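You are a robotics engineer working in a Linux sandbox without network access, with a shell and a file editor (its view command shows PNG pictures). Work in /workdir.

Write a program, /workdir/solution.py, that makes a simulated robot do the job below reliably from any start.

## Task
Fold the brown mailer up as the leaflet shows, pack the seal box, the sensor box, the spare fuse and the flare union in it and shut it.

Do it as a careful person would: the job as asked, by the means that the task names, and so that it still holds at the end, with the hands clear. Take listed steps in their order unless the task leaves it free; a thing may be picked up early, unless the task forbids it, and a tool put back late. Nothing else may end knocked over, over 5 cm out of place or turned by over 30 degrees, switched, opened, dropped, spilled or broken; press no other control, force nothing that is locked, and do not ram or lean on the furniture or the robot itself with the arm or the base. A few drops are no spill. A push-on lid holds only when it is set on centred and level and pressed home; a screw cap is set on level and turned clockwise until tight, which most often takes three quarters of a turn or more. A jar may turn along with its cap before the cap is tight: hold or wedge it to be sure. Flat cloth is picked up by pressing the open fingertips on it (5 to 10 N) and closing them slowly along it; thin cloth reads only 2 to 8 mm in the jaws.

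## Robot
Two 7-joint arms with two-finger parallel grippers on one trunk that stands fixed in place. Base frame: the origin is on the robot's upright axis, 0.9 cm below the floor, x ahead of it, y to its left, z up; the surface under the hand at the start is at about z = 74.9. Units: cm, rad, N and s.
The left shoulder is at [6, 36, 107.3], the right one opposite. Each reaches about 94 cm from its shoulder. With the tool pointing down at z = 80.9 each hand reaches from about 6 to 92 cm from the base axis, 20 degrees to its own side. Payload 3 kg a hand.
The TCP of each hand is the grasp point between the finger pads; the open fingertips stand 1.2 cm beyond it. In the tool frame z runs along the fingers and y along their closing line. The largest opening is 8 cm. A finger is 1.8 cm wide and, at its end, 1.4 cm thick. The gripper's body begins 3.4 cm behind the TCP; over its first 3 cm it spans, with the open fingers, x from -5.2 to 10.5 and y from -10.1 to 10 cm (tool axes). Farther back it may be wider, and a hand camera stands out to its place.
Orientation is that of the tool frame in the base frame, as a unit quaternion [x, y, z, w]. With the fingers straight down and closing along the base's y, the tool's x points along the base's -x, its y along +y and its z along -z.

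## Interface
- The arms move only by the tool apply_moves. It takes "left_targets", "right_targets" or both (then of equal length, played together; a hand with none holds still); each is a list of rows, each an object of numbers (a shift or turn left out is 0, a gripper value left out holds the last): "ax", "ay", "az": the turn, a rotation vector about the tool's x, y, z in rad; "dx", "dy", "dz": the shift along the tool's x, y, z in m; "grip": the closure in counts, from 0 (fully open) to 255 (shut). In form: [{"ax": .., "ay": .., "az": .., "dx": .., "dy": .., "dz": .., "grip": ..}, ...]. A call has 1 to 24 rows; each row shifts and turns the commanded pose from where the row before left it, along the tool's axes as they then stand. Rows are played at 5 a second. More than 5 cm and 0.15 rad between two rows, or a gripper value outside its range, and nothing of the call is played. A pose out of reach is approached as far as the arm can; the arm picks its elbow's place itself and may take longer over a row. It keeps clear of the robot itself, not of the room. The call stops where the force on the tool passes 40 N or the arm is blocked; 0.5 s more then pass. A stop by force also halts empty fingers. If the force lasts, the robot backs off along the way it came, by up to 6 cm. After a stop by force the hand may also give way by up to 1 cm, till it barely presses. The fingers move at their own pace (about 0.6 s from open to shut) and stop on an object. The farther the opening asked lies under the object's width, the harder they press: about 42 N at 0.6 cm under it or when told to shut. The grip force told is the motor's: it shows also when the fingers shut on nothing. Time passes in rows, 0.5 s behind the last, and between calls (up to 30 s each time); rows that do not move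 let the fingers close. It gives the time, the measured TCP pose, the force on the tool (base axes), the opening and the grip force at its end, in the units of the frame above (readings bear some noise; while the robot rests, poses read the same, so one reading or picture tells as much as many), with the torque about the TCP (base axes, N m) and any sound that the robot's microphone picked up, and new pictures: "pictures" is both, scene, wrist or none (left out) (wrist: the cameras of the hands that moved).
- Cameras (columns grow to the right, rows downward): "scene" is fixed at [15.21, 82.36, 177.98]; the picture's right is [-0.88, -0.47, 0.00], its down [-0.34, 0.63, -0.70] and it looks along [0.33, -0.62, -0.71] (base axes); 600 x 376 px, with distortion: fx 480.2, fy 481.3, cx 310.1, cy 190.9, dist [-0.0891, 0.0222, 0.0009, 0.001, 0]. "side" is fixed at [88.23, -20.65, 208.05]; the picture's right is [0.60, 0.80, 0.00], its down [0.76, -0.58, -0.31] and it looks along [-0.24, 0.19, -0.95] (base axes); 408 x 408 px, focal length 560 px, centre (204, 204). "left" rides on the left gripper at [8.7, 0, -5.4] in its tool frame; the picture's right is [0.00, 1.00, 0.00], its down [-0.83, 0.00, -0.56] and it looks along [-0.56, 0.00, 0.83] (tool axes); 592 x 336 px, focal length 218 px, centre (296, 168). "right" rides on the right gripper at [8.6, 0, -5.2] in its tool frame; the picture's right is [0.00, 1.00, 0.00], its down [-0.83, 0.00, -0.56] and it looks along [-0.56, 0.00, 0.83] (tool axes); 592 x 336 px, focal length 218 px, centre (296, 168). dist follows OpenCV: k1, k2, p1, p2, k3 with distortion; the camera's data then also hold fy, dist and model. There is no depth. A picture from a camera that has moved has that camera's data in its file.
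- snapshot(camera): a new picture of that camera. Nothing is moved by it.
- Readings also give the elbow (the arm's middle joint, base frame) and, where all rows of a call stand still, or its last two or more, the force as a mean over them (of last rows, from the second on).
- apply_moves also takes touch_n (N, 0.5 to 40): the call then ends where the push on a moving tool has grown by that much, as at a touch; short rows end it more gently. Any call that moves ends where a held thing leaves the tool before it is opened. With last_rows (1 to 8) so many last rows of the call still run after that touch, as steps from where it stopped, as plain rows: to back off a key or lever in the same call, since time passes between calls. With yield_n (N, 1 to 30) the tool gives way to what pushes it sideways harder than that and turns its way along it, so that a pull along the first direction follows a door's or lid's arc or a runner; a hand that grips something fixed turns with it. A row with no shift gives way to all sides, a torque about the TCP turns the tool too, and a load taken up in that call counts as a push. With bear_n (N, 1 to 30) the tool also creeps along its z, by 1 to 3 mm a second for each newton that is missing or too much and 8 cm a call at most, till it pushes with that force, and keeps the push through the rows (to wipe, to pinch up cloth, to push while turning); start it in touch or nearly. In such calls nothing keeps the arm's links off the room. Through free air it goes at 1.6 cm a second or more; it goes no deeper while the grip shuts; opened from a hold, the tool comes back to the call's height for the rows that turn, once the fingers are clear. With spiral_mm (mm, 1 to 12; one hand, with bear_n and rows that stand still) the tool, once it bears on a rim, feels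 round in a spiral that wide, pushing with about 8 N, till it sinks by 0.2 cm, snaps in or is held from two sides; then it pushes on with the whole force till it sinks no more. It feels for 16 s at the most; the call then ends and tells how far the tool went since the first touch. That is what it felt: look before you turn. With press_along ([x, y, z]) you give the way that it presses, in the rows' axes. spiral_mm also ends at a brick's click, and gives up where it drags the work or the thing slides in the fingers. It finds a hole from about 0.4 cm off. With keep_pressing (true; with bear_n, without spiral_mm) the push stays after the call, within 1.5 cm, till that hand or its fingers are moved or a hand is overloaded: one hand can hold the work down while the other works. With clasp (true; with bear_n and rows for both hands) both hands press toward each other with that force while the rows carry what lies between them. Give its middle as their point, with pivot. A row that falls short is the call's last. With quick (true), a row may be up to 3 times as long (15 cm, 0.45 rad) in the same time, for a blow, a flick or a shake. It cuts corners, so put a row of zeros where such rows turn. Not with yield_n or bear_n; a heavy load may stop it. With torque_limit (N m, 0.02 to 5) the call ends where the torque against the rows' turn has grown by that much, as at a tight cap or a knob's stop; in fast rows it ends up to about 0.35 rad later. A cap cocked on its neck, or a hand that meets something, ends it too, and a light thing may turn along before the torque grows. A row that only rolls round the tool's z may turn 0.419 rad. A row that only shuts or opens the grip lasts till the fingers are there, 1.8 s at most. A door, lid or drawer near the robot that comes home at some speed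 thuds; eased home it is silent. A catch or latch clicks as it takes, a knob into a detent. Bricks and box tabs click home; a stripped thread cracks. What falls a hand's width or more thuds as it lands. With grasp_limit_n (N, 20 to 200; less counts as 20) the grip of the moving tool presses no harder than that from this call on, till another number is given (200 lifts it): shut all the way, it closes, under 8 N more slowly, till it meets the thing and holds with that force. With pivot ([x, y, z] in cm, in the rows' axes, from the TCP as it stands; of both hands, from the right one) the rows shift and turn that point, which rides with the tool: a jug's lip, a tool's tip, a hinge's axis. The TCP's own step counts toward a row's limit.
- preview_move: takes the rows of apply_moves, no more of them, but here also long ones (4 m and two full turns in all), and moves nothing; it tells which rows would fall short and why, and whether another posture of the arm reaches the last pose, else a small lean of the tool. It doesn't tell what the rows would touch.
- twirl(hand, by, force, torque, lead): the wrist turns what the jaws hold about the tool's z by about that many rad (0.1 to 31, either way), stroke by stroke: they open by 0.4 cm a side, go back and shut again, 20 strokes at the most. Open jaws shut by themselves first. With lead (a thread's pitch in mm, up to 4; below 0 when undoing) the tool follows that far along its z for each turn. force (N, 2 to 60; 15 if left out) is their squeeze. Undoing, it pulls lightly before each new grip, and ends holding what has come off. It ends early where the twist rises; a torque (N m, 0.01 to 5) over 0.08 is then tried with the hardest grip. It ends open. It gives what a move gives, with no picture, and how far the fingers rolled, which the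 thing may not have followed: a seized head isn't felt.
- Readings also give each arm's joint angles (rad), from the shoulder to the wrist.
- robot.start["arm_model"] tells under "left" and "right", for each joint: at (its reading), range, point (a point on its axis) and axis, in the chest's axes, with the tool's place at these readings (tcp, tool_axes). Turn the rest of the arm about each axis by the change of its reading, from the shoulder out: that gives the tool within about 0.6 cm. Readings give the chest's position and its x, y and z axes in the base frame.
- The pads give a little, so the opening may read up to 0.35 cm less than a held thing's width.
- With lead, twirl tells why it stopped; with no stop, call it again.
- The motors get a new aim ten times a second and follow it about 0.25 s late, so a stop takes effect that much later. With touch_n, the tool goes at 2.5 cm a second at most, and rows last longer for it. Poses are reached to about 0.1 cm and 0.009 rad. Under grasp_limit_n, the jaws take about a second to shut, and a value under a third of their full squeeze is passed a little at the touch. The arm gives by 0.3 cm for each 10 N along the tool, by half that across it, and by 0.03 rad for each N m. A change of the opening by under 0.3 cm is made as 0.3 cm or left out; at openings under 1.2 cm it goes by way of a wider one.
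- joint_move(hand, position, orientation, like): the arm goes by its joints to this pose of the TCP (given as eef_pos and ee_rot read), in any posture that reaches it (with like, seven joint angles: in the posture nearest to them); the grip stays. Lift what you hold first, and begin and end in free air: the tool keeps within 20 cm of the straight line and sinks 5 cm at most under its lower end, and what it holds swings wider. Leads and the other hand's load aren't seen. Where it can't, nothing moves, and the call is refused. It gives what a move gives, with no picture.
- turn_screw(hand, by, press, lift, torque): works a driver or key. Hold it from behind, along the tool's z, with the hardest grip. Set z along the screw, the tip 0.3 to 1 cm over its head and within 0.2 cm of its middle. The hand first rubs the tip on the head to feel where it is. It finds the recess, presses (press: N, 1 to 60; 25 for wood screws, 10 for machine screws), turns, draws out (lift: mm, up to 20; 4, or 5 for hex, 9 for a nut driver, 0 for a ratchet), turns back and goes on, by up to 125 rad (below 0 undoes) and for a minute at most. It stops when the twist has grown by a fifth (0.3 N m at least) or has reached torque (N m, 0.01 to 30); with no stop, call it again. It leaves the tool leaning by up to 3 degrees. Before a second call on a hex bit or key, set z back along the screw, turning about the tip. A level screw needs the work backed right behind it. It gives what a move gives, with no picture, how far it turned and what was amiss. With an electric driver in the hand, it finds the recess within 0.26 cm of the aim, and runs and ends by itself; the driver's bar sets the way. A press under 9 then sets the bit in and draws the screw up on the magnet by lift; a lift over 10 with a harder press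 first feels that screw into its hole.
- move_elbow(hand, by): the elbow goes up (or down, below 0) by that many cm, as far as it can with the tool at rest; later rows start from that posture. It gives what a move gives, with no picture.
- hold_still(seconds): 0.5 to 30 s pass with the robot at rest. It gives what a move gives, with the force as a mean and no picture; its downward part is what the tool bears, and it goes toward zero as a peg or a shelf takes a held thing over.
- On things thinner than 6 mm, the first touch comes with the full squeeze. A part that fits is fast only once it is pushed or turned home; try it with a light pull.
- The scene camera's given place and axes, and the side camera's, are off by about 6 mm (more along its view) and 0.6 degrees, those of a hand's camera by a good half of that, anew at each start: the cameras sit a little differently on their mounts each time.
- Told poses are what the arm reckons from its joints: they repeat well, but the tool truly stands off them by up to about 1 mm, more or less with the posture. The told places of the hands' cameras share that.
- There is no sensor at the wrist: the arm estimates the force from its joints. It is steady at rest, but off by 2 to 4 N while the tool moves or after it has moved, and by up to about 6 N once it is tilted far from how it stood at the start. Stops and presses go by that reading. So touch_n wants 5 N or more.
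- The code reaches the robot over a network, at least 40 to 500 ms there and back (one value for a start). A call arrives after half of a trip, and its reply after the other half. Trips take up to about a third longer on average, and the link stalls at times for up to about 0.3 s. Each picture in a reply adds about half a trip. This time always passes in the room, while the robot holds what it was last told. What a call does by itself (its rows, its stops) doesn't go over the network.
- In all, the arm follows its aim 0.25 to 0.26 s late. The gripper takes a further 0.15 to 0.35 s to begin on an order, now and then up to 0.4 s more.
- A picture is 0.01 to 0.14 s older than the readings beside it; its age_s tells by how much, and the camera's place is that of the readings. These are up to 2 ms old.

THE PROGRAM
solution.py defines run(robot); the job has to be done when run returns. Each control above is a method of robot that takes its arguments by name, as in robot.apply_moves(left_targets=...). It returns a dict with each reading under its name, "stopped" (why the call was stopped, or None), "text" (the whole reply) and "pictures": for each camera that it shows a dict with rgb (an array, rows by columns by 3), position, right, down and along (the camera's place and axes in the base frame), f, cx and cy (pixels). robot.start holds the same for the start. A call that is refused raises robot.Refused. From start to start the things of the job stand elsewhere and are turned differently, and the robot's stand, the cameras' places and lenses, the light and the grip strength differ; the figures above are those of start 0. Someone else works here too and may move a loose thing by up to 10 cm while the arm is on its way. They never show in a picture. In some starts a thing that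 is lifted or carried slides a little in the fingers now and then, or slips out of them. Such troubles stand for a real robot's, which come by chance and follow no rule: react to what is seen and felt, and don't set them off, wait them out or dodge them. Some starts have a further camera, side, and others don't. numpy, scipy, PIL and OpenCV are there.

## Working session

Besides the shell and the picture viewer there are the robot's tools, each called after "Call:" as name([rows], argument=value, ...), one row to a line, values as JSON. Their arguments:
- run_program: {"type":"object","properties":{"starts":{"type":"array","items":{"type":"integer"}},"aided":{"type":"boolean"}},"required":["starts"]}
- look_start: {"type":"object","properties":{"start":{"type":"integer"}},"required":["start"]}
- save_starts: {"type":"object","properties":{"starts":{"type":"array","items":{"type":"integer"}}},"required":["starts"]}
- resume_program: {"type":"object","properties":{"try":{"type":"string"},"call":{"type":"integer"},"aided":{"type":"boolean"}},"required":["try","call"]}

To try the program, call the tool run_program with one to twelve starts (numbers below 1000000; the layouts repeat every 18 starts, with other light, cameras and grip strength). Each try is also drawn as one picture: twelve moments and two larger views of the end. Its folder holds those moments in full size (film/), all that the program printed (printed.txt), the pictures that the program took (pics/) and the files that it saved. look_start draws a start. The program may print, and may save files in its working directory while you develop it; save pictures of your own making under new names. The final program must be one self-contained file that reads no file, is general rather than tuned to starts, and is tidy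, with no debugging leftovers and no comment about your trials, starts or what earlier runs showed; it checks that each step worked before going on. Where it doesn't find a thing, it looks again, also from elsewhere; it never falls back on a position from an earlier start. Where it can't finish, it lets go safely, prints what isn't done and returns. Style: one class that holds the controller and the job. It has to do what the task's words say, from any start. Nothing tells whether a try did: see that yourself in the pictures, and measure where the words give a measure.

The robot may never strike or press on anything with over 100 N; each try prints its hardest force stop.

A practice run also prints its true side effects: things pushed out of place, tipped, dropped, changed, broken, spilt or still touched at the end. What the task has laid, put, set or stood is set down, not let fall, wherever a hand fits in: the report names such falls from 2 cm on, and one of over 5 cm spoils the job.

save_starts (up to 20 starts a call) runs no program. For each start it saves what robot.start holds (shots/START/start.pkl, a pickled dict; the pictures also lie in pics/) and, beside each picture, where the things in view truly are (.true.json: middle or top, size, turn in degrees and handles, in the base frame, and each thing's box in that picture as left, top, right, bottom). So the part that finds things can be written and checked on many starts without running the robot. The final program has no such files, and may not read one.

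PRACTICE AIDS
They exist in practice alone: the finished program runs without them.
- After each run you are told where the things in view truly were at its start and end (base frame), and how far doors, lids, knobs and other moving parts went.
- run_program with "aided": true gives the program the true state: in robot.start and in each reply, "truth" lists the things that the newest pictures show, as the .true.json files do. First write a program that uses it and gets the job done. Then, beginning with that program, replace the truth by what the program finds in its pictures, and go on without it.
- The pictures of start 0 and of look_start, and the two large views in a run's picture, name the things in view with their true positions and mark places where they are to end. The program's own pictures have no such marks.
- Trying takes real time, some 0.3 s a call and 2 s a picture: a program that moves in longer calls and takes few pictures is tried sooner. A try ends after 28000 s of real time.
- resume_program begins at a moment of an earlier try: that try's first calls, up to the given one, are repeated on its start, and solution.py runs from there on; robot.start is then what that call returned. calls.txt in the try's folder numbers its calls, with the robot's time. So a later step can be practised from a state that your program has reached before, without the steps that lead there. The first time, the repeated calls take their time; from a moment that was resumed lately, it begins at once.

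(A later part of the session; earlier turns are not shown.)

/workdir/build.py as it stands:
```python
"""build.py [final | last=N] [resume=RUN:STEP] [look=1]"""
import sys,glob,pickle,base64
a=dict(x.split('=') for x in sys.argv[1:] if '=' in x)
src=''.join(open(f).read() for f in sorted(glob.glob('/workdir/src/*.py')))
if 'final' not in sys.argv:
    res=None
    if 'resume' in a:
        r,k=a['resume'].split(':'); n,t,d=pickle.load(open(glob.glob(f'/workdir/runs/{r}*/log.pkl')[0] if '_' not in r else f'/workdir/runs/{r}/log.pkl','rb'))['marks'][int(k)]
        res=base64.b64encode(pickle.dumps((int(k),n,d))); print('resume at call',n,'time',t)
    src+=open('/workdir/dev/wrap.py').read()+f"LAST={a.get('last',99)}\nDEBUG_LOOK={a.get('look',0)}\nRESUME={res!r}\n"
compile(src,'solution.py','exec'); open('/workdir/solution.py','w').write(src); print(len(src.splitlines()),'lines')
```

```bash
cd /workdir && python build.py look=1 && cat dev/mock.py | head -40 && timeout 500 python dev/mock.py 2>&1 | tail -5
```

```text
1555 lines
import glob,pickle,sys,inspect,time
exec(''.join(open(f).read() for f in sorted(glob.glob('/workdir/src/*.py'))))
from lay import truth
np.set_printoptions(precision=2,suppress=True,linewidth=200)
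class Fake:
    class Refused(Exception): pass
    def __init__(s,i): s.start=pickle.load(open(f'/workdir/shots/{i}/start.pkl','rb')); s.rep=dict(s.start); s.t=0
    def set(s,h):
        p,R=s.j.aim[h]; s.rep[h+'_eef_pos']=p+(0,0,.3); s.rep[h+'_ee_rot']=Rotation.from_matrix(R).as_quat(); s.rep.update(text='click click',stopped=None); return dict(s.rep)
    def apply_moves(s,**k):
        tr={}
        for h in HANDS:
            q=vec(*s.rep[h+'_joint angles']); p,R=s.cmd[h]; tr[h]=[links(s.j,h,q)]
            for r in k.get(h+'_targets',[]):
                d=vec(r['dx'],r['dy'],r['dz']); a=vec(r['ax'],r['ay'],r['az']); assert np.linalg.norm(d)<.05 and np.linalg.norm(a)<.15
                p=p+R@d*100; R=R@rot(a); q,m,_,_=s.j.inverse(h,q,p,R,8)
                if m>.02: s.miss.add((h[0],caller()))
                tr[h].append(links(s.j,h,q))
            s.cmd[h]=p,R; s.rep[h+'_joint angles']=q; rep=s.set(h); assert np.allclose(p,s.j.aim[h][0],atol=.01)
        d=min(np.linalg.norm(tr['left'][min(i,len(tr['left'])-1)][:,None]-tr['right'][min(i,len(tr['right'])-1)],axis=2).min() for i in range(max(map(len,tr.values()))))
        if d<19: s.close[caller()]=min(round(float(d),1),s.close.get(caller(),99))
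        s.t+=.2*max(len(k.get(h+'_targets',[])) for h in HANDS)+.8
        return rep
    def joint_move(s,hand,like,**k): s.rep[hand+'_joint angles']=like; s.t+=2; return s.set(hand)
    def hold_still(s,seconds): s.t+=seconds; return s.rep
def links(j,h,q):
    t,R,P,_=j.forward(h,q); return np.vstack([np.linspace(P[3],P[5],16),np.linspace(P[5],t-20.7*R[:,2],4),np.linspace(t-20.7*R[:,2],t-10*R[:,2],5)])
def caller(): return [f.function for f in inspect.stack(0) if f.function not in ('caller','apply_moves','move','go','grip','prepare','withdraw','press')][0]
class M(MailerJob):
    def survey(s):
        T=truth(s.i); m=T['brown mailer']; s.state.update(x=m['centre'][0],y=m['centre'][1],z=m['foot_top_z'][0],yaw=m['yaw']); s.calibrated=True
        for r in pickle.load(open(f'../runs/035_start{s.i}/log.pkl','rb')):
            for t in r.get('truth') or []: T[t['name']]=t
        e,s.table_yaw,u0,u1=TAB[s.i]; s.table_origin=vec(e,0,0); s.table_outline=cv2.convexHull(np.float32([s.from_table(u,v)[:2] for u in (u0,u1) for v in (0,70)]))
        s.parts={n:dict(at=vec(*T[n]['centre'][:2],s.state['z']),yaw=T[n]['yaw'],length=T[n]['size'][0],width=T[n]['size'][1]) for n in PARTS}; s.real=dict(s.parts)
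    def inspect(s,*c): s.withdraw(*[h for h in HANDS if h not in s.exits]); return []
    def look(s,*h): return []
    def confirm(s,*h): pass
    def note_parts(s,v): s.parts.update({n:dict(p) for n,p in s.real.items() if n not in s.packed})
    def gap(s,h): return 1.05
Traceback (most recent call last):
  File "/workdir/dev/mock.py", line 58, in <module>
    LIM=float(sys.argv[1])
              ~~~~~~~~^^^
IndexError: list index out of range
```

Call:
run_program(starts=[126,127,128,129,130,131,132,133,134,135,136,139], aided=true)

```text
start 126: the program ran to its end; ended at 950 s after 459 calls; force stops 1, the hardest at 40 N; side effects: none; picture: runs/042_start126/film.png
truly, at the start (base frame, cm): brown mailer middle [43.8, -5.4, 75.0], turned -80.0 degrees; seal box middle [59.6, 18.2, 75.8], turned 28.0 degrees; brown mailer inside top [44.2, -5.3, 75.2], turned -80.0 degrees; sensor box middle [56.8, 30.5, 75.8], turned -178.0 degrees; spare fuse middle [64.4, -34.9, 76.1], turned -64.0 degrees; flare union middle [60.7, -22.6, 75.8], turned 119.0 degrees; brown mailer right wall top middle [46.5, -21.2, 75.0], turned to 0.0 degrees (shut 90.0, open 0.0); brown mailer right inner wall middle [47.1, -24.4, 75.0], turned to 0.0 degrees (shut 90.0, open 0.0); brown mailer right outer wall middle [46.0, -18.0, 75.0], turned to -0.0 degrees (shut 90.0, open 0.0); brown mailer right back ear middle [54.2, -15.8, 75.0], turned to 0.0 degrees (shut 90.0, open 0.0); brown mailer right front ear middle [37.5, -18.6, 75.0], turned to -0.0 degrees (shut 90.0, open 0.0); brown mailer right lid wing middle [62.5, -13.2, 75.0], turned to 0.0 degrees (shut 90.0, open 0.0); brown mailer back wall middle [52.3, -3.9, 75.0], turned to -0.0 degrees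 (shut 90.0, open 0.0); brown mailer left lid wing middle [58.9, 8.2, 75.0], turned to 0.0 degrees (shut 90.0, open 0.0); brown mailer front wall middle [35.4, -6.8, 75.0], turned to 0.0 degrees (shut 90.0, open 0.0); brown mailer lid middle [60.6, -2.5, 75.0], turned to -0.0 degrees (shut 90.0, open 0.0)
truly, at the end (base frame, cm): brown mailer middle [55.4, -0.9, 75.0], turned -91.0 degrees; seal box middle [55.8, 4.2, 76.1], turned -1.0 degrees; brown mailer inside top [55.8, -0.9, 75.2], turned -91.0 degrees; sensor box middle [55.6, -3.8, 76.1], turned 178.0 degrees; flare union middle [55.4, -7.1, 76.3], turned -178.0 degrees; brown mailer right wall top middle [55.2, -10.4, 80.9], turned to 88.8 degrees (shut 90.0, open 0.0); brown mailer left wall top middle [55.5, 8.6, 80.9], turned to 89.0 degrees (shut 90.0, open 0.0); brown mailer right outer wall middle [55.2, -10.7, 78.0], turned to 89.5 degrees (shut 90.0, open 0.0); brown mailer right lid wing middle [55.3, -9.4, 78.5], turned to 95.7 degrees (shut 90.0, open 0.0); brown mailer right inner wall middle [55.2, -10.0, 78.0], turned to 90.5 degrees (shut 90.0, open 0.0); brown mailer left outer wall middle [55.5, 9.0, 78.0], turned to 89.5 degrees (shut 90.0, open 0.0); brown mailer right front ear middle [52.0, -10.3, 77.9], turned to 89.5 degrees (shut 90.0, open 0.0); brown mailer right back ear middle [58.3, -10.4, 77.8], turned to 89.5 degrees (shut 90.0, open 0.0); brown mailer left lid wing middle [55.6, 7.6, 78.5], turned to 96.0 degrees (shut 90.0, open 0.0); brown mailer left front ear middle [52.3, 8.7, 77.9], turned to 89.5 degrees (shut 90.0, open 0.0); brown mailer left inner wall middle [55.5, 8.3, 78.0], turned to 90.3 degrees (shut 90.0, open 0.0)
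truly, parts that move: brown mailer right wall top turns from 90 (shut) to 0 (open) degrees: 0 at the start, -0.1 to 99 on the way, 88.8 at the end; brown mailer right inner wall turns from 90 (shut) to 0 (open) degrees: 0 at the start, 0 to 106.1 on the way, 90.5 at the end; brown mailer right outer wall turns from 90 (shut) to 0 (open) degrees: -0 at the start, -0 to 90.5 on the way, 89.5 at the end; brown mailer right back ear turns from 90 (shut) to 0 (open) degrees: 0 at the start, -53.4 to 152.4 on the way, 89.5 at the end; brown mailer right front ear turns from 90 (shut) to 0 (open) degrees: -0 at the start, -68.5 to 150 on the way, 89.5 at the end; brown mailer right lid wing turns from 90 (shut) to 0 (open) degrees: 0 at the start, 0 to 172 on the way, 95.7 at the end; brown mailer back wall turns from 90 (shut) to 0 (open) degrees: -0 at the start, -0 to 154.5 on the way, 91 at the end; brown mailer left lid wing turns from 90 (shut) to 0 (open) degrees: 0 at the start, 0 to 172 on the way, 96 at the end
While trying to pack the sensor box: stopped in row 4 (left hand): the held thing left the tool; the commanded pose is now the measured one
The mailer is folded, packed and shut.

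start 127: the program ran to its end; ended at 871 s after 414 calls; force stops 0; side effects: none; picture: runs/042_start127/film.png
truly, at the start (base frame, cm): brown mailer middle [54.2, 0.3, 73.7], turned -102.0 degrees; seal box middle [49.9, 41.9, 74.5], turned -70.0 degrees; brown mailer inside top [54.6, 0.3, 73.8], turned -102.0 degrees; sensor box middle [45.8, 23.8, 74.4], turned 123.0 degrees; spare fuse middle [39.8, -20.0, 74.7], turned -58.0 degrees; flare union middle [62.8, -25.7, 74.4], turned 22.0 degrees; brown mailer left inner wall middle [58.2, 19.2, 73.7], turned to 0.0 degrees (shut 90.0, open 0.0); brown mailer left wall top middle [57.5, 16.1, 73.7], turned to 0.0 degrees (shut 90.0, open 0.0); brown mailer left outer wall middle [56.8, 12.9, 73.7], turned to -0.0 degrees (shut 90.0, open 0.0); brown mailer left back ear middle [65.0, 10.3, 73.7], turned to 0.0 degrees (shut 90.0, open 0.0); brown mailer left front ear middle [48.4, 13.8, 73.7], turned to -0.0 degrees (shut 90.0, open 0.0); brown mailer left lid wing middle [73.2, 7.5, 73.7], turned to 0.0 degrees (shut 90.0, open 0.0); brown mailer right back ear middle [60.1, -13.1, 73.7], turned to 0.0 degrees (shut 90.0, open 0.0); brown mailer right inner wall middle [50.3, -18.6, 73.7], turned to 0.0 degrees (shut 90.0, open 0.0); brown mailer right wall top middle [50.9, -15.4, 73.7], turned to 0.0 degrees (shut 90.0, open 0.0); brown mailer right outer wall middle [51.6, -12.2, 73.7], turned to -0.0 degrees (shut 90.0, open 0.0)
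truly, at the end (base frame, cm): brown mailer middle [54.9, 0.2, 73.7], turned -90.0 degrees; seal box middle [55.3, 5.3, 74.8], turned 0.0 degrees; brown mailer inside top [55.3, 0.2, 73.8], turned -90.0 degrees; sensor box middle [55.5, -2.3, 74.7], turned -180.0 degrees; spare fuse middle [55.0, 1.7, 75.0], turned 0.0 degrees; flare union middle [55.4, -5.9, 74.7], turned 0.0 degrees; brown mailer right wall top middle [55.0, -9.3, 79.6], turned to 88.8 degrees (shut 90.0, open 0.0); brown mailer left wall top middle [54.9, 9.7, 79.6], turned to 87.6 degrees (shut 90.0, open 0.0); brown mailer right outer wall middle [55.0, -9.6, 76.7], turned to 89.5 degrees (shut 90.0, open 0.0); brown mailer left outer wall middle [54.8, 10.1, 76.7], turned to 89.5 degrees (shut 90.0, open 0.0); brown mailer right lid wing middle [55.0, -8.3, 77.2], turned to 95.2 degrees (shut 90.0, open 0.0); brown mailer right inner wall middle [55.0, -8.9, 76.7], turned to 90.5 degrees (shut 90.0, open 0.0); brown mailer right front ear middle [51.8, -9.3, 76.5], turned to 89.5 degrees (shut 90.0, open 0.0); brown mailer left lid wing middle [54.9, 8.7, 77.2], turned to 95.9 degrees (shut 90.0, open 0.0); brown mailer left inner wall middle [54.9, 9.4, 76.7], turned to 91.7 degrees (shut 90.0, open 0.0); brown mailer left front ear middle [51.7, 9.7, 76.5], turned to 89.5 degrees (shut 90.0, open 0.0)
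truly, parts that move: brown mailer left inner wall turns from 90 (shut) to 0 (open) degrees: 0 at the start, 0 to 111.1 on the way, 91.7 at the end; brown mailer left wall top turns from 90 (shut) to 0 (open) degrees: 0 at the start, -0.2 to 99.2 on the way, 87.6 at the end; brown mailer left outer wall turns from 90 (shut) to 0 (open) degrees: -0 at the start, -0 to 90.4 on the way, 89.5 at the end; brown mailer left back ear turns from 90 (shut) to 0 (open) degrees: 0 at the start, -53.5 to 154.5 on the way, 89.5 at the end; brown mailer left front ear turns from 90 (shut) to 0 (open) degrees: -0 at the start, -62.6 to 151.8 on the way, 89.5 at the end; brown mailer left lid wing turns from 90 (shut) to 0 (open) degrees: 0 at the start, 0 to 172 on the way, 95.9 at the end; brown mailer right back ear turns from 90 (shut) to 0 (open) degrees: 0 at the start, -53.5 to 152.9 on the way, 89.5 at the end; brown mailer right inner wall turns from 90 (shut) to 0 (open) degrees: 0 at the start, -0.1 to 106.2 on the way, 90.5 at the end
The mailer is folded, packed and shut.

start 128: the program ran to its end; ended at 900 s after 445 calls; force stops 1, the hardest at 40 N; side effects: none; picture: runs/042_start128/film.png
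truly, at the start (base frame, cm): brown mailer middle [65.0, 10.3, 74.9], turned 62.0 degrees; seal box middle [47.2, 38.8, 75.7], turned -83.0 degrees; brown mailer inside top [64.6, 10.4, 75.1], turned 62.0 degrees; sensor box middle [66.3, 49.9, 75.7], turned -21.0 degrees; spare fuse middle [65.0, -21.3, 76.0], turned 27.0 degrees; flare union middle [42.9, -22.8, 75.7], turned -54.0 degrees; brown mailer left inner wall middle [56.0, -6.9, 74.9], turned to 0.0 degrees (shut 90.0, open 0.0); brown mailer left wall top middle [57.5, -4.0, 74.9], turned to 0.0 degrees (shut 90.0, open 0.0); brown mailer left back ear middle [51.9, 3.6, 74.9], turned to 0.0 degrees (shut 90.0, open 0.0); brown mailer right lid wing middle [54.8, 27.8, 74.9], turned to 0.0 degrees (shut 90.0, open 0.0); brown mailer left outer wall middle [59.0, -1.1, 74.9], turned to -0.0 degrees (shut 90.0, open 0.0); brown mailer tuck flap middle [42.7, 21.9, 74.9], turned to -0.0 degrees (shut 90.0, open 0.0); brown mailer lid middle [49.9, 18.2, 74.9], turned to -0.0 degrees (shut 90.0, open 0.0); brown mailer left lid wing middle [44.7, 8.6, 74.9], turned to 0.0 degrees (shut 90.0, open 0.0); brown mailer left front ear middle [66.9, -4.3, 74.9], turned to -0.0 degrees (shut 90.0, open 0.0); brown mailer right back ear middle [63.0, 24.8, 74.9], turned to 0.0 degrees (shut 90.0, open 0.0)
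truly, at the end (base frame, cm): brown mailer middle [54.4, 1.1, 74.9], turned -92.0 degrees; seal box middle [55.1, 6.4, 76.0], turned -1.0 degrees; brown mailer inside top [54.8, 1.1, 75.1], turned -92.0 degrees; sensor box middle [55.0, -1.5, 76.0], turned -1.0 degrees; spare fuse middle [54.7, 2.7, 76.3], turned -2.0 degrees; flare union middle [55.2, -4.6, 76.1], turned 2.0 degrees; brown mailer left wall top middle [54.7, 10.6, 80.9], turned to 87.9 degrees (shut 90.0, open 0.0); brown mailer right wall top middle [54.2, -8.4, 80.9], turned to 88.1 degrees (shut 90.0, open 0.0); brown mailer left outer wall middle [54.7, 10.9, 77.9], turned to 89.5 degrees (shut 90.0, open 0.0); brown mailer right outer wall middle [54.2, -8.8, 77.9], turned to 89.5 degrees (shut 90.0, open 0.0); brown mailer left lid wing middle [54.7, 9.6, 78.5], turned to 96.0 degrees (shut 90.0, open 0.0); brown mailer left front ear middle [51.5, 10.7, 77.8], turned to 89.5 degrees (shut 90.0, open 0.0); brown mailer left inner wall middle [54.7, 10.2, 78.0], turned to 91.4 degrees (shut 90.0, open 0.0); brown mailer right lid wing middle [54.3, -7.4, 78.4], turned to 94.9 degrees (shut 90.0, open 0.0); brown mailer right inner wall middle [54.2, -8.1, 78.0], turned to 91.2 degrees (shut 90.0, open 0.0); brown mailer right front ear middle [51.0, -8.3, 77.8], turned to 89.5 degrees (shut 90.0, open 0.0)
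truly, parts that move: brown mailer left inner wall turns from 90 (shut) to 0 (open) degrees: 0 at the start, -0.1 to 110.5 on the way, 91.4 at the end; brown mailer left wall top turns from 90 (shut) to 0 (open) degrees: 0 at the start, -0.3 to 99.2 on the way, 87.9 at the end; brown mailer left back ear turns from 90 (shut) to 0 (open) degrees: 0 at the start, -52.3 to 153.4 on the way, 89.5 at the end; brown mailer right lid wing turns from 90 (shut) to 0 (open) degrees: 0 at the start, 0 to 172 on the way, 94.9 at the end; brown mailer left outer wall turns from 90 (shut) to 0 (open) degrees: -0 at the start, -0 to 90.4 on the way, 89.5 at the end; brown mailer tuck flap turns from 90 (shut) to 0 (open) degrees: -0 at the start, -2.6 to 108 on the way, 88.4 at the end; brown mailer lid turns from 90 (shut) to 0 (open) degrees: -0 at the start, -40 to 91.2 on the way, 91.2 at the end; brown mailer left lid wing turns from 90 (shut) to 0 (open) degrees: 0 at the start, 0 to 172 on the way, 96 at the end
The mailer is folded, packed and shut.

start 129: the program ran to its end; ended at 217 s after 205 calls; force stops 0; side effects: none; picture: runs/042_start129/film.png
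truly, at the start (base frame, cm): brown mailer middle [54.8, 4.7, 74.9], turned -79.0 degrees; seal box middle [71.0, 32.1, 75.7], turned 94.0 degrees; brown mailer inside top [55.2, 4.8, 75.1], turned -79.0 degrees; sensor box middle [61.3, 31.8, 75.7], turned 139.0 degrees; spare fuse middle [48.9, -26.6, 76.0], turned 58.0 degrees; flare union middle [68.4, -32.4, 75.7], turned 119.0 degrees; brown mailer left inner wall middle [51.2, 23.7, 74.9], turned to 0.0 degrees (shut 90.0, open 0.0); brown mailer left wall top middle [51.8, 20.5, 74.9], turned to 0.0 degrees (shut 90.0, open 0.0); brown mailer left back ear middle [60.9, 18.1, 74.9], turned to 0.0 degrees (shut 90.0, open 0.0); brown mailer left outer wall middle [52.4, 17.3, 74.9], turned to -0.0 degrees (shut 90.0, open 0.0); brown mailer left lid wing middle [69.6, 18.6, 74.9], turned to 0.0 degrees (shut 90.0, open 0.0); brown mailer left front ear middle [44.2, 15.0, 74.9], turned to -0.0 degrees (shut 90.0, open 0.0); brown mailer back wall middle [63.2, 6.3, 74.9], turned to -0.0 degrees (shut 90.0, open 0.0); brown mailer lid middle [71.5, 7.9, 74.9], turned to -0.0 degrees (shut 90.0, open 0.0); brown mailer front wall middle [46.3, 3.2, 74.9], turned to 0.0 degrees (shut 90.0, open 0.0); brown mailer right inner wall middle [58.3, -14.2, 74.9], turned to 0.0 degrees (shut 90.0, open 0.0)
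truly, at the end (base frame, cm): brown mailer middle [54.8, 4.7, 74.9], turned -79.0 degrees; seal box middle [71.0, 32.1, 75.7], turned 94.0 degrees; brown mailer inside top [55.2, 4.8, 75.1], turned -79.0 degrees; sensor box middle [61.3, 31.8, 75.7], turned 139.0 degrees; spare fuse middle [48.9, -26.6, 76.0], turned 58.0 degrees; flare union middle [68.4, -32.4, 75.7], turned 119.0 degrees; brown mailer left inner wall middle [51.2, 23.7, 74.9], turned to -0.0 degrees (shut 90.0, open 0.0); brown mailer left wall top middle [51.8, 20.5, 74.9], turned to -0.0 degrees (shut 90.0, open 0.0); brown mailer right inner wall middle [58.3, -14.2, 74.9], turned to 0.0 degrees (shut 90.0, open 0.0); brown mailer left outer wall middle [52.4, 17.3, 74.9], turned to 0.0 degrees (shut 90.0, open 0.0); brown mailer right wall top middle [57.7, -11.1, 74.9], turned to -0.0 degrees (shut 90.0, open 0.0); brown mailer left back ear middle [60.9, 18.1, 74.9], turned to 0.0 degrees (shut 90.0, open 0.0); brown mailer right front ear middle [48.7, -8.6, 74.9], turned to -0.0 degrees (shut 90.0, open 0.0); brown mailer right outer wall middle [57.1, -7.8, 74.9], turned to -0.0 degrees (shut 90.0, open 0.0); brown mailer left front ear middle [44.2, 15.0, 74.9], turned to 0.0 degrees (shut 90.0, open 0.0); brown mailer left lid wing middle [69.6, 18.6, 74.9], turned to 0.0 degrees (shut 90.0, open 0.0)
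truly, parts that move: brown mailer left inner wall turns from 90 (shut) to 0 (open) degrees: 0 at the start, 0 to 0 on the way, -0 at the end; brown mailer left wall top turns from 90 (shut) to 0 (open) degrees: 0 at the start, 0 to 0 on the way, -0 at the end; brown mailer left back ear turns from 90 (shut) to 0 (open) degrees: 0 at the start, 0 to 0 on the way, 0 at the end; brown mailer left outer wall turns from 90 (shut) to 0 (open) degrees: -0 at the start, -0 to -0 on the way, 0 at the end; brown mailer left lid wing turns from 90 (shut) to 0 (open) degrees: 0 at the start, 0 to 0 on the way, 0 at the end; brown mailer left front ear turns from 90 (shut) to 0 (open) degrees: -0 at the start, -0 to -0 on the way, 0 at the end; brown mailer back wall turns from 90 (shut) to 0 (open) degrees: -0 at the start, -0 to -0 on the way, -0 at the end; brown mailer lid turns from 90 (shut) to 0 (open) degrees: -0 at the start, -0 to -0 on the way, 0 at the end
While trying to clear the table: the seal box is not where it was
While trying to clear the table: the seal box is not where it was
While trying to clear the table: the seal box is not where it was
While trying to clear the table: the seal box is not where it was
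While trying to clear the table: the seal box is not where it was
While trying to clear the table: the seal box is not where it was
While trying to clear the table: the seal box is not where it was
While trying to clear the table: the seal box is not where it was
While trying to clear the table: the seal box is not where it was
While trying to clear the table: the seal box is not where it was
Stopped: could not clear the table. Not done: folding the mailer, packing it, shutting it.

start 130: the program ran to its end; ended at 778 s after 401 calls; force stops 0; side effects: none; picture: runs/042_start130/film.png
truly, at the start (base frame, cm): brown mailer middle [59.9, -0.8, 75.0], turned -132.0 degrees; seal box middle [51.6, 22.5, 75.8], turned -101.0 degrees; brown mailer inside top [60.2, -1.1, 75.2], turned -132.0 degrees; sensor box middle [72.9, 31.1, 75.8], turned 154.0 degrees; spare fuse middle [40.5, -35.4, 76.1], turned 73.0 degrees; flare union middle [53.9, -31.5, 75.8], turned 133.0 degrees; brown mailer left front ear middle [61.8, 13.7, 75.0], turned to -0.0 degrees (shut 90.0, open 0.0); brown mailer front wall middle [53.6, 4.9, 75.0], turned to 0.0 degrees (shut 90.0, open 0.0); brown mailer left outer wall middle [68.6, 8.6, 75.0], turned to -0.0 degrees (shut 90.0, open 0.0); brown mailer left wall top middle [70.8, 11.0, 75.0], turned to 0.0 degrees (shut 90.0, open 0.0); brown mailer left inner wall middle [73.0, 13.4, 75.0], turned to 0.0 degrees (shut 90.0, open 0.0); brown mailer right inner wall middle [46.9, -15.1, 75.0], turned to 0.0 degrees (shut 90.0, open 0.0); brown mailer right front ear middle [45.6, -4.0, 75.0], turned to -0.0 degrees (shut 90.0, open 0.0); brown mailer right wall top middle [49.1, -12.7, 75.0], turned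 to 0.0 degrees (shut 90.0, open 0.0); brown mailer right back ear middle [58.1, -15.4, 75.0], turned to 0.0 degrees (shut 90.0, open 0.0); brown mailer right outer wall middle [51.3, -10.3, 75.0], turned to -0.0 degrees (shut 90.0, open 0.0)
truly, at the end (base frame, cm): brown mailer middle [54.5, -1.7, 75.0], turned -90.0 degrees; brown mailer inside top [54.9, -1.6, 75.2], turned -90.0 degrees; sensor box middle [54.8, -4.4, 76.1], turned -179.0 degrees; spare fuse middle [54.6, -0.6, 76.4], turned 1.0 degrees; flare union middle [55.1, -7.8, 76.1], turned -179.0 degrees; brown mailer right wall top middle [54.6, -11.2, 81.0], turned to 87.8 degrees (shut 90.0, open 0.0); brown mailer left wall top middle [54.5, 7.9, 81.0], turned to 87.9 degrees (shut 90.0, open 0.0); brown mailer right outer wall middle [54.6, -11.5, 78.0], turned to 89.5 degrees (shut 90.0, open 0.0); brown mailer right lid wing middle [54.6, -10.1, 78.6], turned to 97.2 degrees (shut 90.0, open 0.0); brown mailer right inner wall middle [54.6, -10.8, 78.1], turned to 91.5 degrees (shut 90.0, open 0.0); brown mailer right front ear middle [51.4, -11.2, 77.9], turned to 89.5 degrees (shut 90.0, open 0.0); brown mailer left outer wall middle [54.5, 8.2, 78.0], turned to 89.5 degrees (shut 90.0, open 0.0); brown mailer right back ear middle [57.7, -11.1, 77.8], turned to 89.5 degrees (shut 90.0, open 0.0); brown mailer left lid wing middle [54.6, 6.9, 78.6], turned to 95.0 degrees (shut 90.0, open 0.0); brown mailer left inner wall middle [54.5, 7.5, 78.1], turned to 91.4 degrees (shut 90.0, open 0.0); brown mailer left front ear middle [51.3, 7.8, 77.9], turned to 89.5 degrees (shut 90.0, open 0.0)
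truly, parts that move: brown mailer left front ear turns from 90 (shut) to 0 (open) degrees: -0 at the start, -63.8 to 151.5 on the way, 89.5 at the end; brown mailer front wall turns from 90 (shut) to 0 (open) degrees: 0 at the start, 0 to 157.4 on the way, 89.4 at the end; brown mailer left outer wall turns from 90 (shut) to 0 (open) degrees: -0 at the start, -0 to 90.4 on the way, 89.5 at the end; brown mailer left wall top turns from 90 (shut) to 0 (open) degrees: 0 at the start, -0.2 to 99.2 on the way, 87.9 at the end; brown mailer left inner wall turns from 90 (shut) to 0 (open) degrees: 0 at the start, 0 to 110.4 on the way, 91.4 at the end; brown mailer right inner wall turns from 90 (shut) to 0 (open) degrees: 0 at the start, -0.1 to 110.2 on the way, 91.5 at the end; brown mailer right front ear turns from 90 (shut) to 0 (open) degrees: -0 at the start, -67 to 151.6 on the way, 89.5 at the end; brown mailer right wall top turns from 90 (shut) to 0 (open) degrees: 0 at the start, -0.1 to 99.2 on the way, 87.8 at the end
The mailer is folded, packed and shut.

start 131: the program ran to its end; ended at 983 s after 423 calls; force stops 0; side effects: none; picture: runs/042_start131/film.png
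truly, at the start (base frame, cm): brown mailer middle [63.0, -6.2, 74.3], turned -131.0 degrees; seal box middle [79.9, 16.4, 75.0], turned -108.0 degrees; brown mailer inside top [63.3, -6.5, 74.5], turned -131.0 degrees; sensor box middle [60.1, 16.1, 75.0], turned 144.0 degrees; spare fuse middle [54.9, -34.6, 75.4], turned -84.0 degrees; flare union middle [70.9, -35.7, 75.2], turned -146.0 degrees; brown mailer left front ear middle [64.6, 8.4, 74.3], turned to -0.0 degrees (shut 90.0, open 0.0); brown mailer front wall middle [56.5, -0.5, 74.3], turned to 0.0 degrees (shut 90.0, open 0.0); brown mailer left outer wall middle [71.4, 3.4, 74.3], turned to -0.0 degrees (shut 90.0, open 0.0); brown mailer left wall top middle [73.6, 5.9, 74.3], turned to 0.0 degrees (shut 90.0, open 0.0); brown mailer left inner wall middle [75.8, 8.3, 74.3], turned to 0.0 degrees (shut 90.0, open 0.0); brown mailer right lid wing middle [68.6, -25.7, 74.3], turned to 0.0 degrees (shut 90.0, open 0.0); brown mailer right back ear middle [61.4, -20.8, 74.3], turned to 0.0 degrees (shut 90.0, open 0.0); brown mailer right inner wall middle [50.2, -20.7, 74.3], turned to 0.0 degrees (shut 90.0, open 0.0); brown mailer right wall top middle [52.3, -18.3, 74.3], turned to 0.0 degrees (shut 90.0, open 0.0); brown mailer right front ear middle [48.7, -9.6, 74.3], turned to -0.0 degrees (shut 90.0, open 0.0)
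truly, at the end (base frame, cm): brown mailer middle [57.6, -1.5, 74.3], turned -89.0 degrees; seal box middle [58.0, 3.7, 75.3], turned -179.0 degrees; brown mailer inside top [58.0, -1.5, 74.5], turned -89.0 degrees; sensor box middle [58.1, -4.5, 75.3], turned -179.0 degrees; spare fuse middle [57.8, -0.4, 75.7], turned 0.0 degrees; flare union middle [58.0, -7.8, 75.5], turned -179.0 degrees; brown mailer right wall top middle [57.7, -11.0, 80.2], turned to 87.8 degrees (shut 90.0, open 0.0); brown mailer left wall top middle [57.5, 8.0, 80.2], turned to 88.1 degrees (shut 90.0, open 0.0); brown mailer right outer wall middle [57.7, -11.4, 77.3], turned to 89.5 degrees (shut 90.0, open 0.0); brown mailer right lid wing middle [57.7, -9.9, 77.8], turned to 97.1 degrees (shut 90.0, open 0.0); brown mailer right front ear middle [54.5, -11.0, 77.2], turned to 89.5 degrees (shut 90.0, open 0.0); brown mailer right inner wall middle [57.7, -10.6, 77.4], turned to 91.5 degrees (shut 90.0, open 0.0); brown mailer left outer wall middle [57.4, 8.4, 77.3], turned to 89.5 degrees (shut 90.0, open 0.0); brown mailer right back ear middle [60.8, -11.0, 77.1], turned to 89.5 degrees (shut 90.0, open 0.0); brown mailer left lid wing middle [57.5, 7.0, 77.8], turned to 96.2 degrees (shut 90.0, open 0.0); brown mailer left inner wall middle [57.5, 7.6, 77.4], turned to 91.2 degrees (shut 90.0, open 0.0)
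truly, parts that move: brown mailer left front ear turns from 90 (shut) to 0 (open) degrees: -0 at the start, -63.6 to 152.2 on the way, 89.5 at the end; brown mailer front wall turns from 90 (shut) to 0 (open) degrees: 0 at the start, 0 to 156.9 on the way, 89.3 at the end; brown mailer left outer wall turns from 90 (shut) to 0 (open) degrees: -0 at the start, -0 to 90.4 on the way, 89.5 at the end; brown mailer left wall top turns from 90 (shut) to 0 (open) degrees: 0 at the start, -0.2 to 99.3 on the way, 88.1 at the end; brown mailer left inner wall turns from 90 (shut) to 0 (open) degrees: 0 at the start, 0 to 111 on the way, 91.2 at the end; brown mailer right lid wing turns from 90 (shut) to 0 (open) degrees: 0 at the start, 0 to 172 on the way, 97.1 at the end; brown mailer right back ear turns from 90 (shut) to 0 (open) degrees: 0 at the start, -52.4 to 149 on the way, 89.5 at the end; brown mailer right inner wall turns from 90 (shut) to 0 (open) degrees: 0 at the start, -0.1 to 110.3 on the way, 91.5 at the end
The mailer is folded, packed and shut.

start 132: the program ran to its end; ended at 779 s after 402 calls; force stops 0; side effects: none; picture: runs/042_start132/film.png
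truly, at the start (base frame, cm): brown mailer middle [63.6, 25.7, 74.5], turned -142.0 degrees; seal box middle [57.7, 51.8, 75.2], turned 110.0 degrees; brown mailer inside top [63.9, 25.4, 74.6], turned -142.0 degrees; sensor box middle [47.0, 36.7, 75.2], turned -92.0 degrees; spare fuse middle [54.6, -5.7, 75.5], turned -119.0 degrees; flare union middle [77.0, -14.2, 75.3], turned 153.0 degrees; brown mailer right front ear middle [49.0, 24.9, 74.5], turned to -0.0 degrees (shut 90.0, open 0.0); brown mailer front wall middle [58.3, 32.4, 74.5], turned to 0.0 degrees (shut 90.0, open 0.0); brown mailer right back ear middle [59.5, 11.6, 74.5], turned to 0.0 degrees (shut 90.0, open 0.0); brown mailer right lid wing middle [65.7, 5.5, 74.5], turned to 0.0 degrees (shut 90.0, open 0.0); brown mailer right outer wall middle [53.6, 17.7, 74.5], turned to -0.0 degrees (shut 90.0, open 0.0); brown mailer right wall top middle [51.0, 15.7, 74.5], turned to 0.0 degrees (shut 90.0, open 0.0); brown mailer right inner wall middle [48.5, 13.7, 74.5], turned to 0.0 degrees (shut 90.0, open 0.0); brown mailer lid middle [74.2, 12.3, 74.5], turned to -0.0 degrees (shut 90.0, open 0.0); brown mailer back wall middle [69.0, 18.9, 74.5], turned to -0.0 degrees (shut 90.0, open 0.0); brown mailer left front ear middle [67.8, 39.8, 74.5], turned to -0.0 degrees (shut 90.0, open 0.0)
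truly, at the end (base frame, cm): brown mailer middle [54.9, 2.7, 74.5], turned -89.0 degrees; seal box middle [55.2, 7.8, 75.5], turned -179.0 degrees; sensor box middle [55.3, -0.1, 75.5], turned -179.0 degrees; flare union middle [55.4, -3.5, 75.6], turned -179.0 degrees; brown mailer left wall top middle [54.8, 12.3, 80.4], turned to 88.3 degrees (shut 90.0, open 0.0); brown mailer right wall top middle [55.0, -6.8, 80.4], turned to 87.7 degrees (shut 90.0, open 0.0); brown mailer left outer wall middle [54.8, 12.6, 77.5], turned to 89.5 degrees (shut 90.0, open 0.0); brown mailer left lid wing middle [54.8, 11.2, 78.0], turned to 95.8 degrees (shut 90.0, open 0.0); brown mailer left inner wall middle [54.8, 11.9, 77.5], turned to 91.0 degrees (shut 90.0, open 0.0); brown mailer left front ear middle [51.6, 12.2, 77.3], turned to 89.5 degrees (shut 90.0, open 0.0); brown mailer left back ear middle [57.9, 12.3, 77.3], turned to 89.5 degrees (shut 90.0, open 0.0); brown mailer right outer wall middle [55.0, -7.1, 77.5], turned to 89.5 degrees (shut 90.0, open 0.0); brown mailer right lid wing middle [55.1, -5.8, 78.0], turned to 95.5 degrees (shut 90.0, open 0.0); brown mailer right front ear middle [51.8, -6.8, 77.3], turned to 89.5 degrees (shut 90.0, open 0.0); brown mailer right inner wall middle [55.0, -6.4, 77.5], turned to 91.6 degrees (shut 90.0, open 0.0); brown mailer right back ear middle [58.1, -6.7, 77.3], turned to 89.5 degrees (shut 90.0, open 0.0)
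truly, parts that move: brown mailer right front ear turns from 90 (shut) to 0 (open) degrees: -0 at the start, -66.6 to 149.8 on the way, 89.5 at the end; brown mailer front wall turns from 90 (shut) to 0 (open) degrees: 0 at the start, 0 to 157.3 on the way, 89.3 at the end; brown mailer right back ear turns from 90 (shut) to 0 (open) degrees: 0 at the start, -50.5 to 150.5 on the way, 89.5 at the end; brown mailer right lid wing turns from 90 (shut) to 0 (open) degrees: 0 at the start, 0 to 172 on the way, 95.5 at the end; brown mailer right outer wall turns from 90 (shut) to 0 (open) degrees: -0 at the start, -0 to 90.4 on the way, 89.5 at the end; brown mailer right wall top turns from 90 (shut) to 0 (open) degrees: 0 at the start, -0.1 to 99.2 on the way, 87.7 at the end; brown mailer right inner wall turns from 90 (shut) to 0 (open) degrees: 0 at the start, -0.1 to 110.9 on the way, 91.6 at the end; brown mailer lid turns from 90 (shut) to 0 (open) degrees: -0 at the start, -40.2 to 91.3 on the way, 91.3 at the end
The mailer is folded, packed and shut.

start 133: the program ran to its end; ended at 872 s after 521 calls; force stops 0; side effects: none; picture: runs/042_start133/film.png
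truly, at the start (base frame, cm): brown mailer middle [53.3, 0.8, 73.7], turned -75.0 degrees; seal box middle [58.1, 32.6, 74.5], turned 14.0 degrees; brown mailer inside top [53.7, 0.9, 73.9], turned -75.0 degrees; sensor box middle [64.9, 44.1, 74.4], turned -123.0 degrees; spare fuse middle [67.1, -41.2, 74.8], turned 86.0 degrees; flare union middle [59.8, -28.4, 74.6], turned -56.0 degrees; brown mailer left lid wing middle [67.1, 15.6, 73.7], turned to 0.0 degrees (shut 90.0, open 0.0); brown mailer left back ear middle [58.4, 14.5, 73.7], turned to 0.0 degrees (shut 90.0, open 0.0); brown mailer left inner wall middle [48.4, 19.4, 73.7], turned to 0.0 degrees (shut 90.0, open 0.0); brown mailer left wall top middle [49.2, 16.3, 73.7], turned to 0.0 degrees (shut 90.0, open 0.0); brown mailer left outer wall middle [50.0, 13.1, 73.7], turned to -0.0 degrees (shut 90.0, open 0.0); brown mailer lid middle [69.8, 5.1, 73.7], turned to -0.0 degrees (shut 90.0, open 0.0); brown mailer back wall middle [61.6, 3.0, 73.7], turned to -0.0 degrees (shut 90.0, open 0.0); brown mailer tuck flap middle [77.6, 7.2, 73.7], turned to -0.0 degrees (shut 90.0, open 0.0); brown mailer right front ear middle [48.2, -13.0, 73.7], turned to -0.0 degrees (shut 90.0, open 0.0); brown mailer right inner wall middle [58.2, -17.9, 73.7], turned to 0.0 degrees (shut 90.0, open 0.0)
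truly, at the end (base frame, cm): brown mailer middle [54.7, -0.5, 73.7], turned -90.0 degrees; brown mailer inside top [55.1, -0.5, 73.9], turned -90.0 degrees; spare fuse middle [54.9, 0.2, 75.1], turned 0.0 degrees; flare union middle [55.1, -6.9, 74.9], turned 2.0 degrees; brown mailer right wall top middle [54.7, -10.0, 79.6], turned to 88.2 degrees (shut 90.0, open 0.0); brown mailer left wall top middle [54.7, 9.1, 79.6], turned to 88.2 degrees (shut 90.0, open 0.0); brown mailer right outer wall middle [54.7, -10.3, 76.7], turned to 89.5 degrees (shut 90.0, open 0.0); brown mailer left outer wall middle [54.7, 9.4, 76.7], turned to 89.5 degrees (shut 90.0, open 0.0); brown mailer right lid wing middle [54.7, -8.9, 77.2], turned to 95.7 degrees (shut 90.0, open 0.0); brown mailer left lid wing middle [54.7, 8.0, 77.2], turned to 95.2 degrees (shut 90.0, open 0.0); brown mailer right inner wall middle [54.7, -9.6, 76.8], turned to 91.1 degrees (shut 90.0, open 0.0); brown mailer right front ear middle [51.5, -10.0, 76.6], turned to 89.5 degrees (shut 90.0, open 0.0); brown mailer left inner wall middle [54.7, 8.7, 76.8], turned to 91.1 degrees (shut 90.0, open 0.0); brown mailer left front ear middle [51.5, 9.1, 76.6], turned to 89.5 degrees (shut 90.0, open 0.0); brown mailer right back ear middle [57.8, -10.0, 76.5], turned to 89.5 degrees (shut 90.0, open 0.0); brown mailer left back ear middle [57.8, 9.1, 76.5], turned to 89.5 degrees (shut 90.0, open 0.0)
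truly, parts that move: brown mailer left lid wing turns from 90 (shut) to 0 (open) degrees: 0 at the start, 0 to 172 on the way, 95.2 at the end; brown mailer left back ear turns from 90 (shut) to 0 (open) degrees: 0 at the start, -52.2 to 155.8 on the way, 89.5 at the end; brown mailer left inner wall turns from 90 (shut) to 0 (open) degrees: 0 at the start, 0 to 110.1 on the way, 91.1 at the end; brown mailer left wall top turns from 90 (shut) to 0 (open) degrees: 0 at the start, -0.3 to 99.1 on the way, 88.2 at the end; brown mailer left outer wall turns from 90 (shut) to 0 (open) degrees: -0 at the start, -0 to 90.5 on the way, 89.5 at the end; brown mailer lid turns from 90 (shut) to 0 (open) degrees: -0 at the start, -40.8 to 91.3 on the way, 91.3 at the end; brown mailer back wall turns from 90 (shut) to 0 (open) degrees: -0 at the start, -0 to 154.2 on the way, 91.1 at the end; brown mailer tuck flap turns from 90 (shut) to 0 (open) degrees: -0 at the start, -2.6 to 108.7 on the way, 88.2 at the end
While trying to clear the table: the spare fuse was not found
While trying to clear the table: the spare fuse was not found
While trying to clear the table: the spare fuse was not found
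While trying to clear the table: the spare fuse was not found
While trying to clear the table: the spare fuse was not found
While trying to clear the table: it found no way there; nothing moved
The mailer is folded, packed and shut.

start 134: the program ran to its end; ended at 1063 s after 477 calls; force stops 1, the hardest at 49 N; side effects: none; picture: runs/042_start134/film.png
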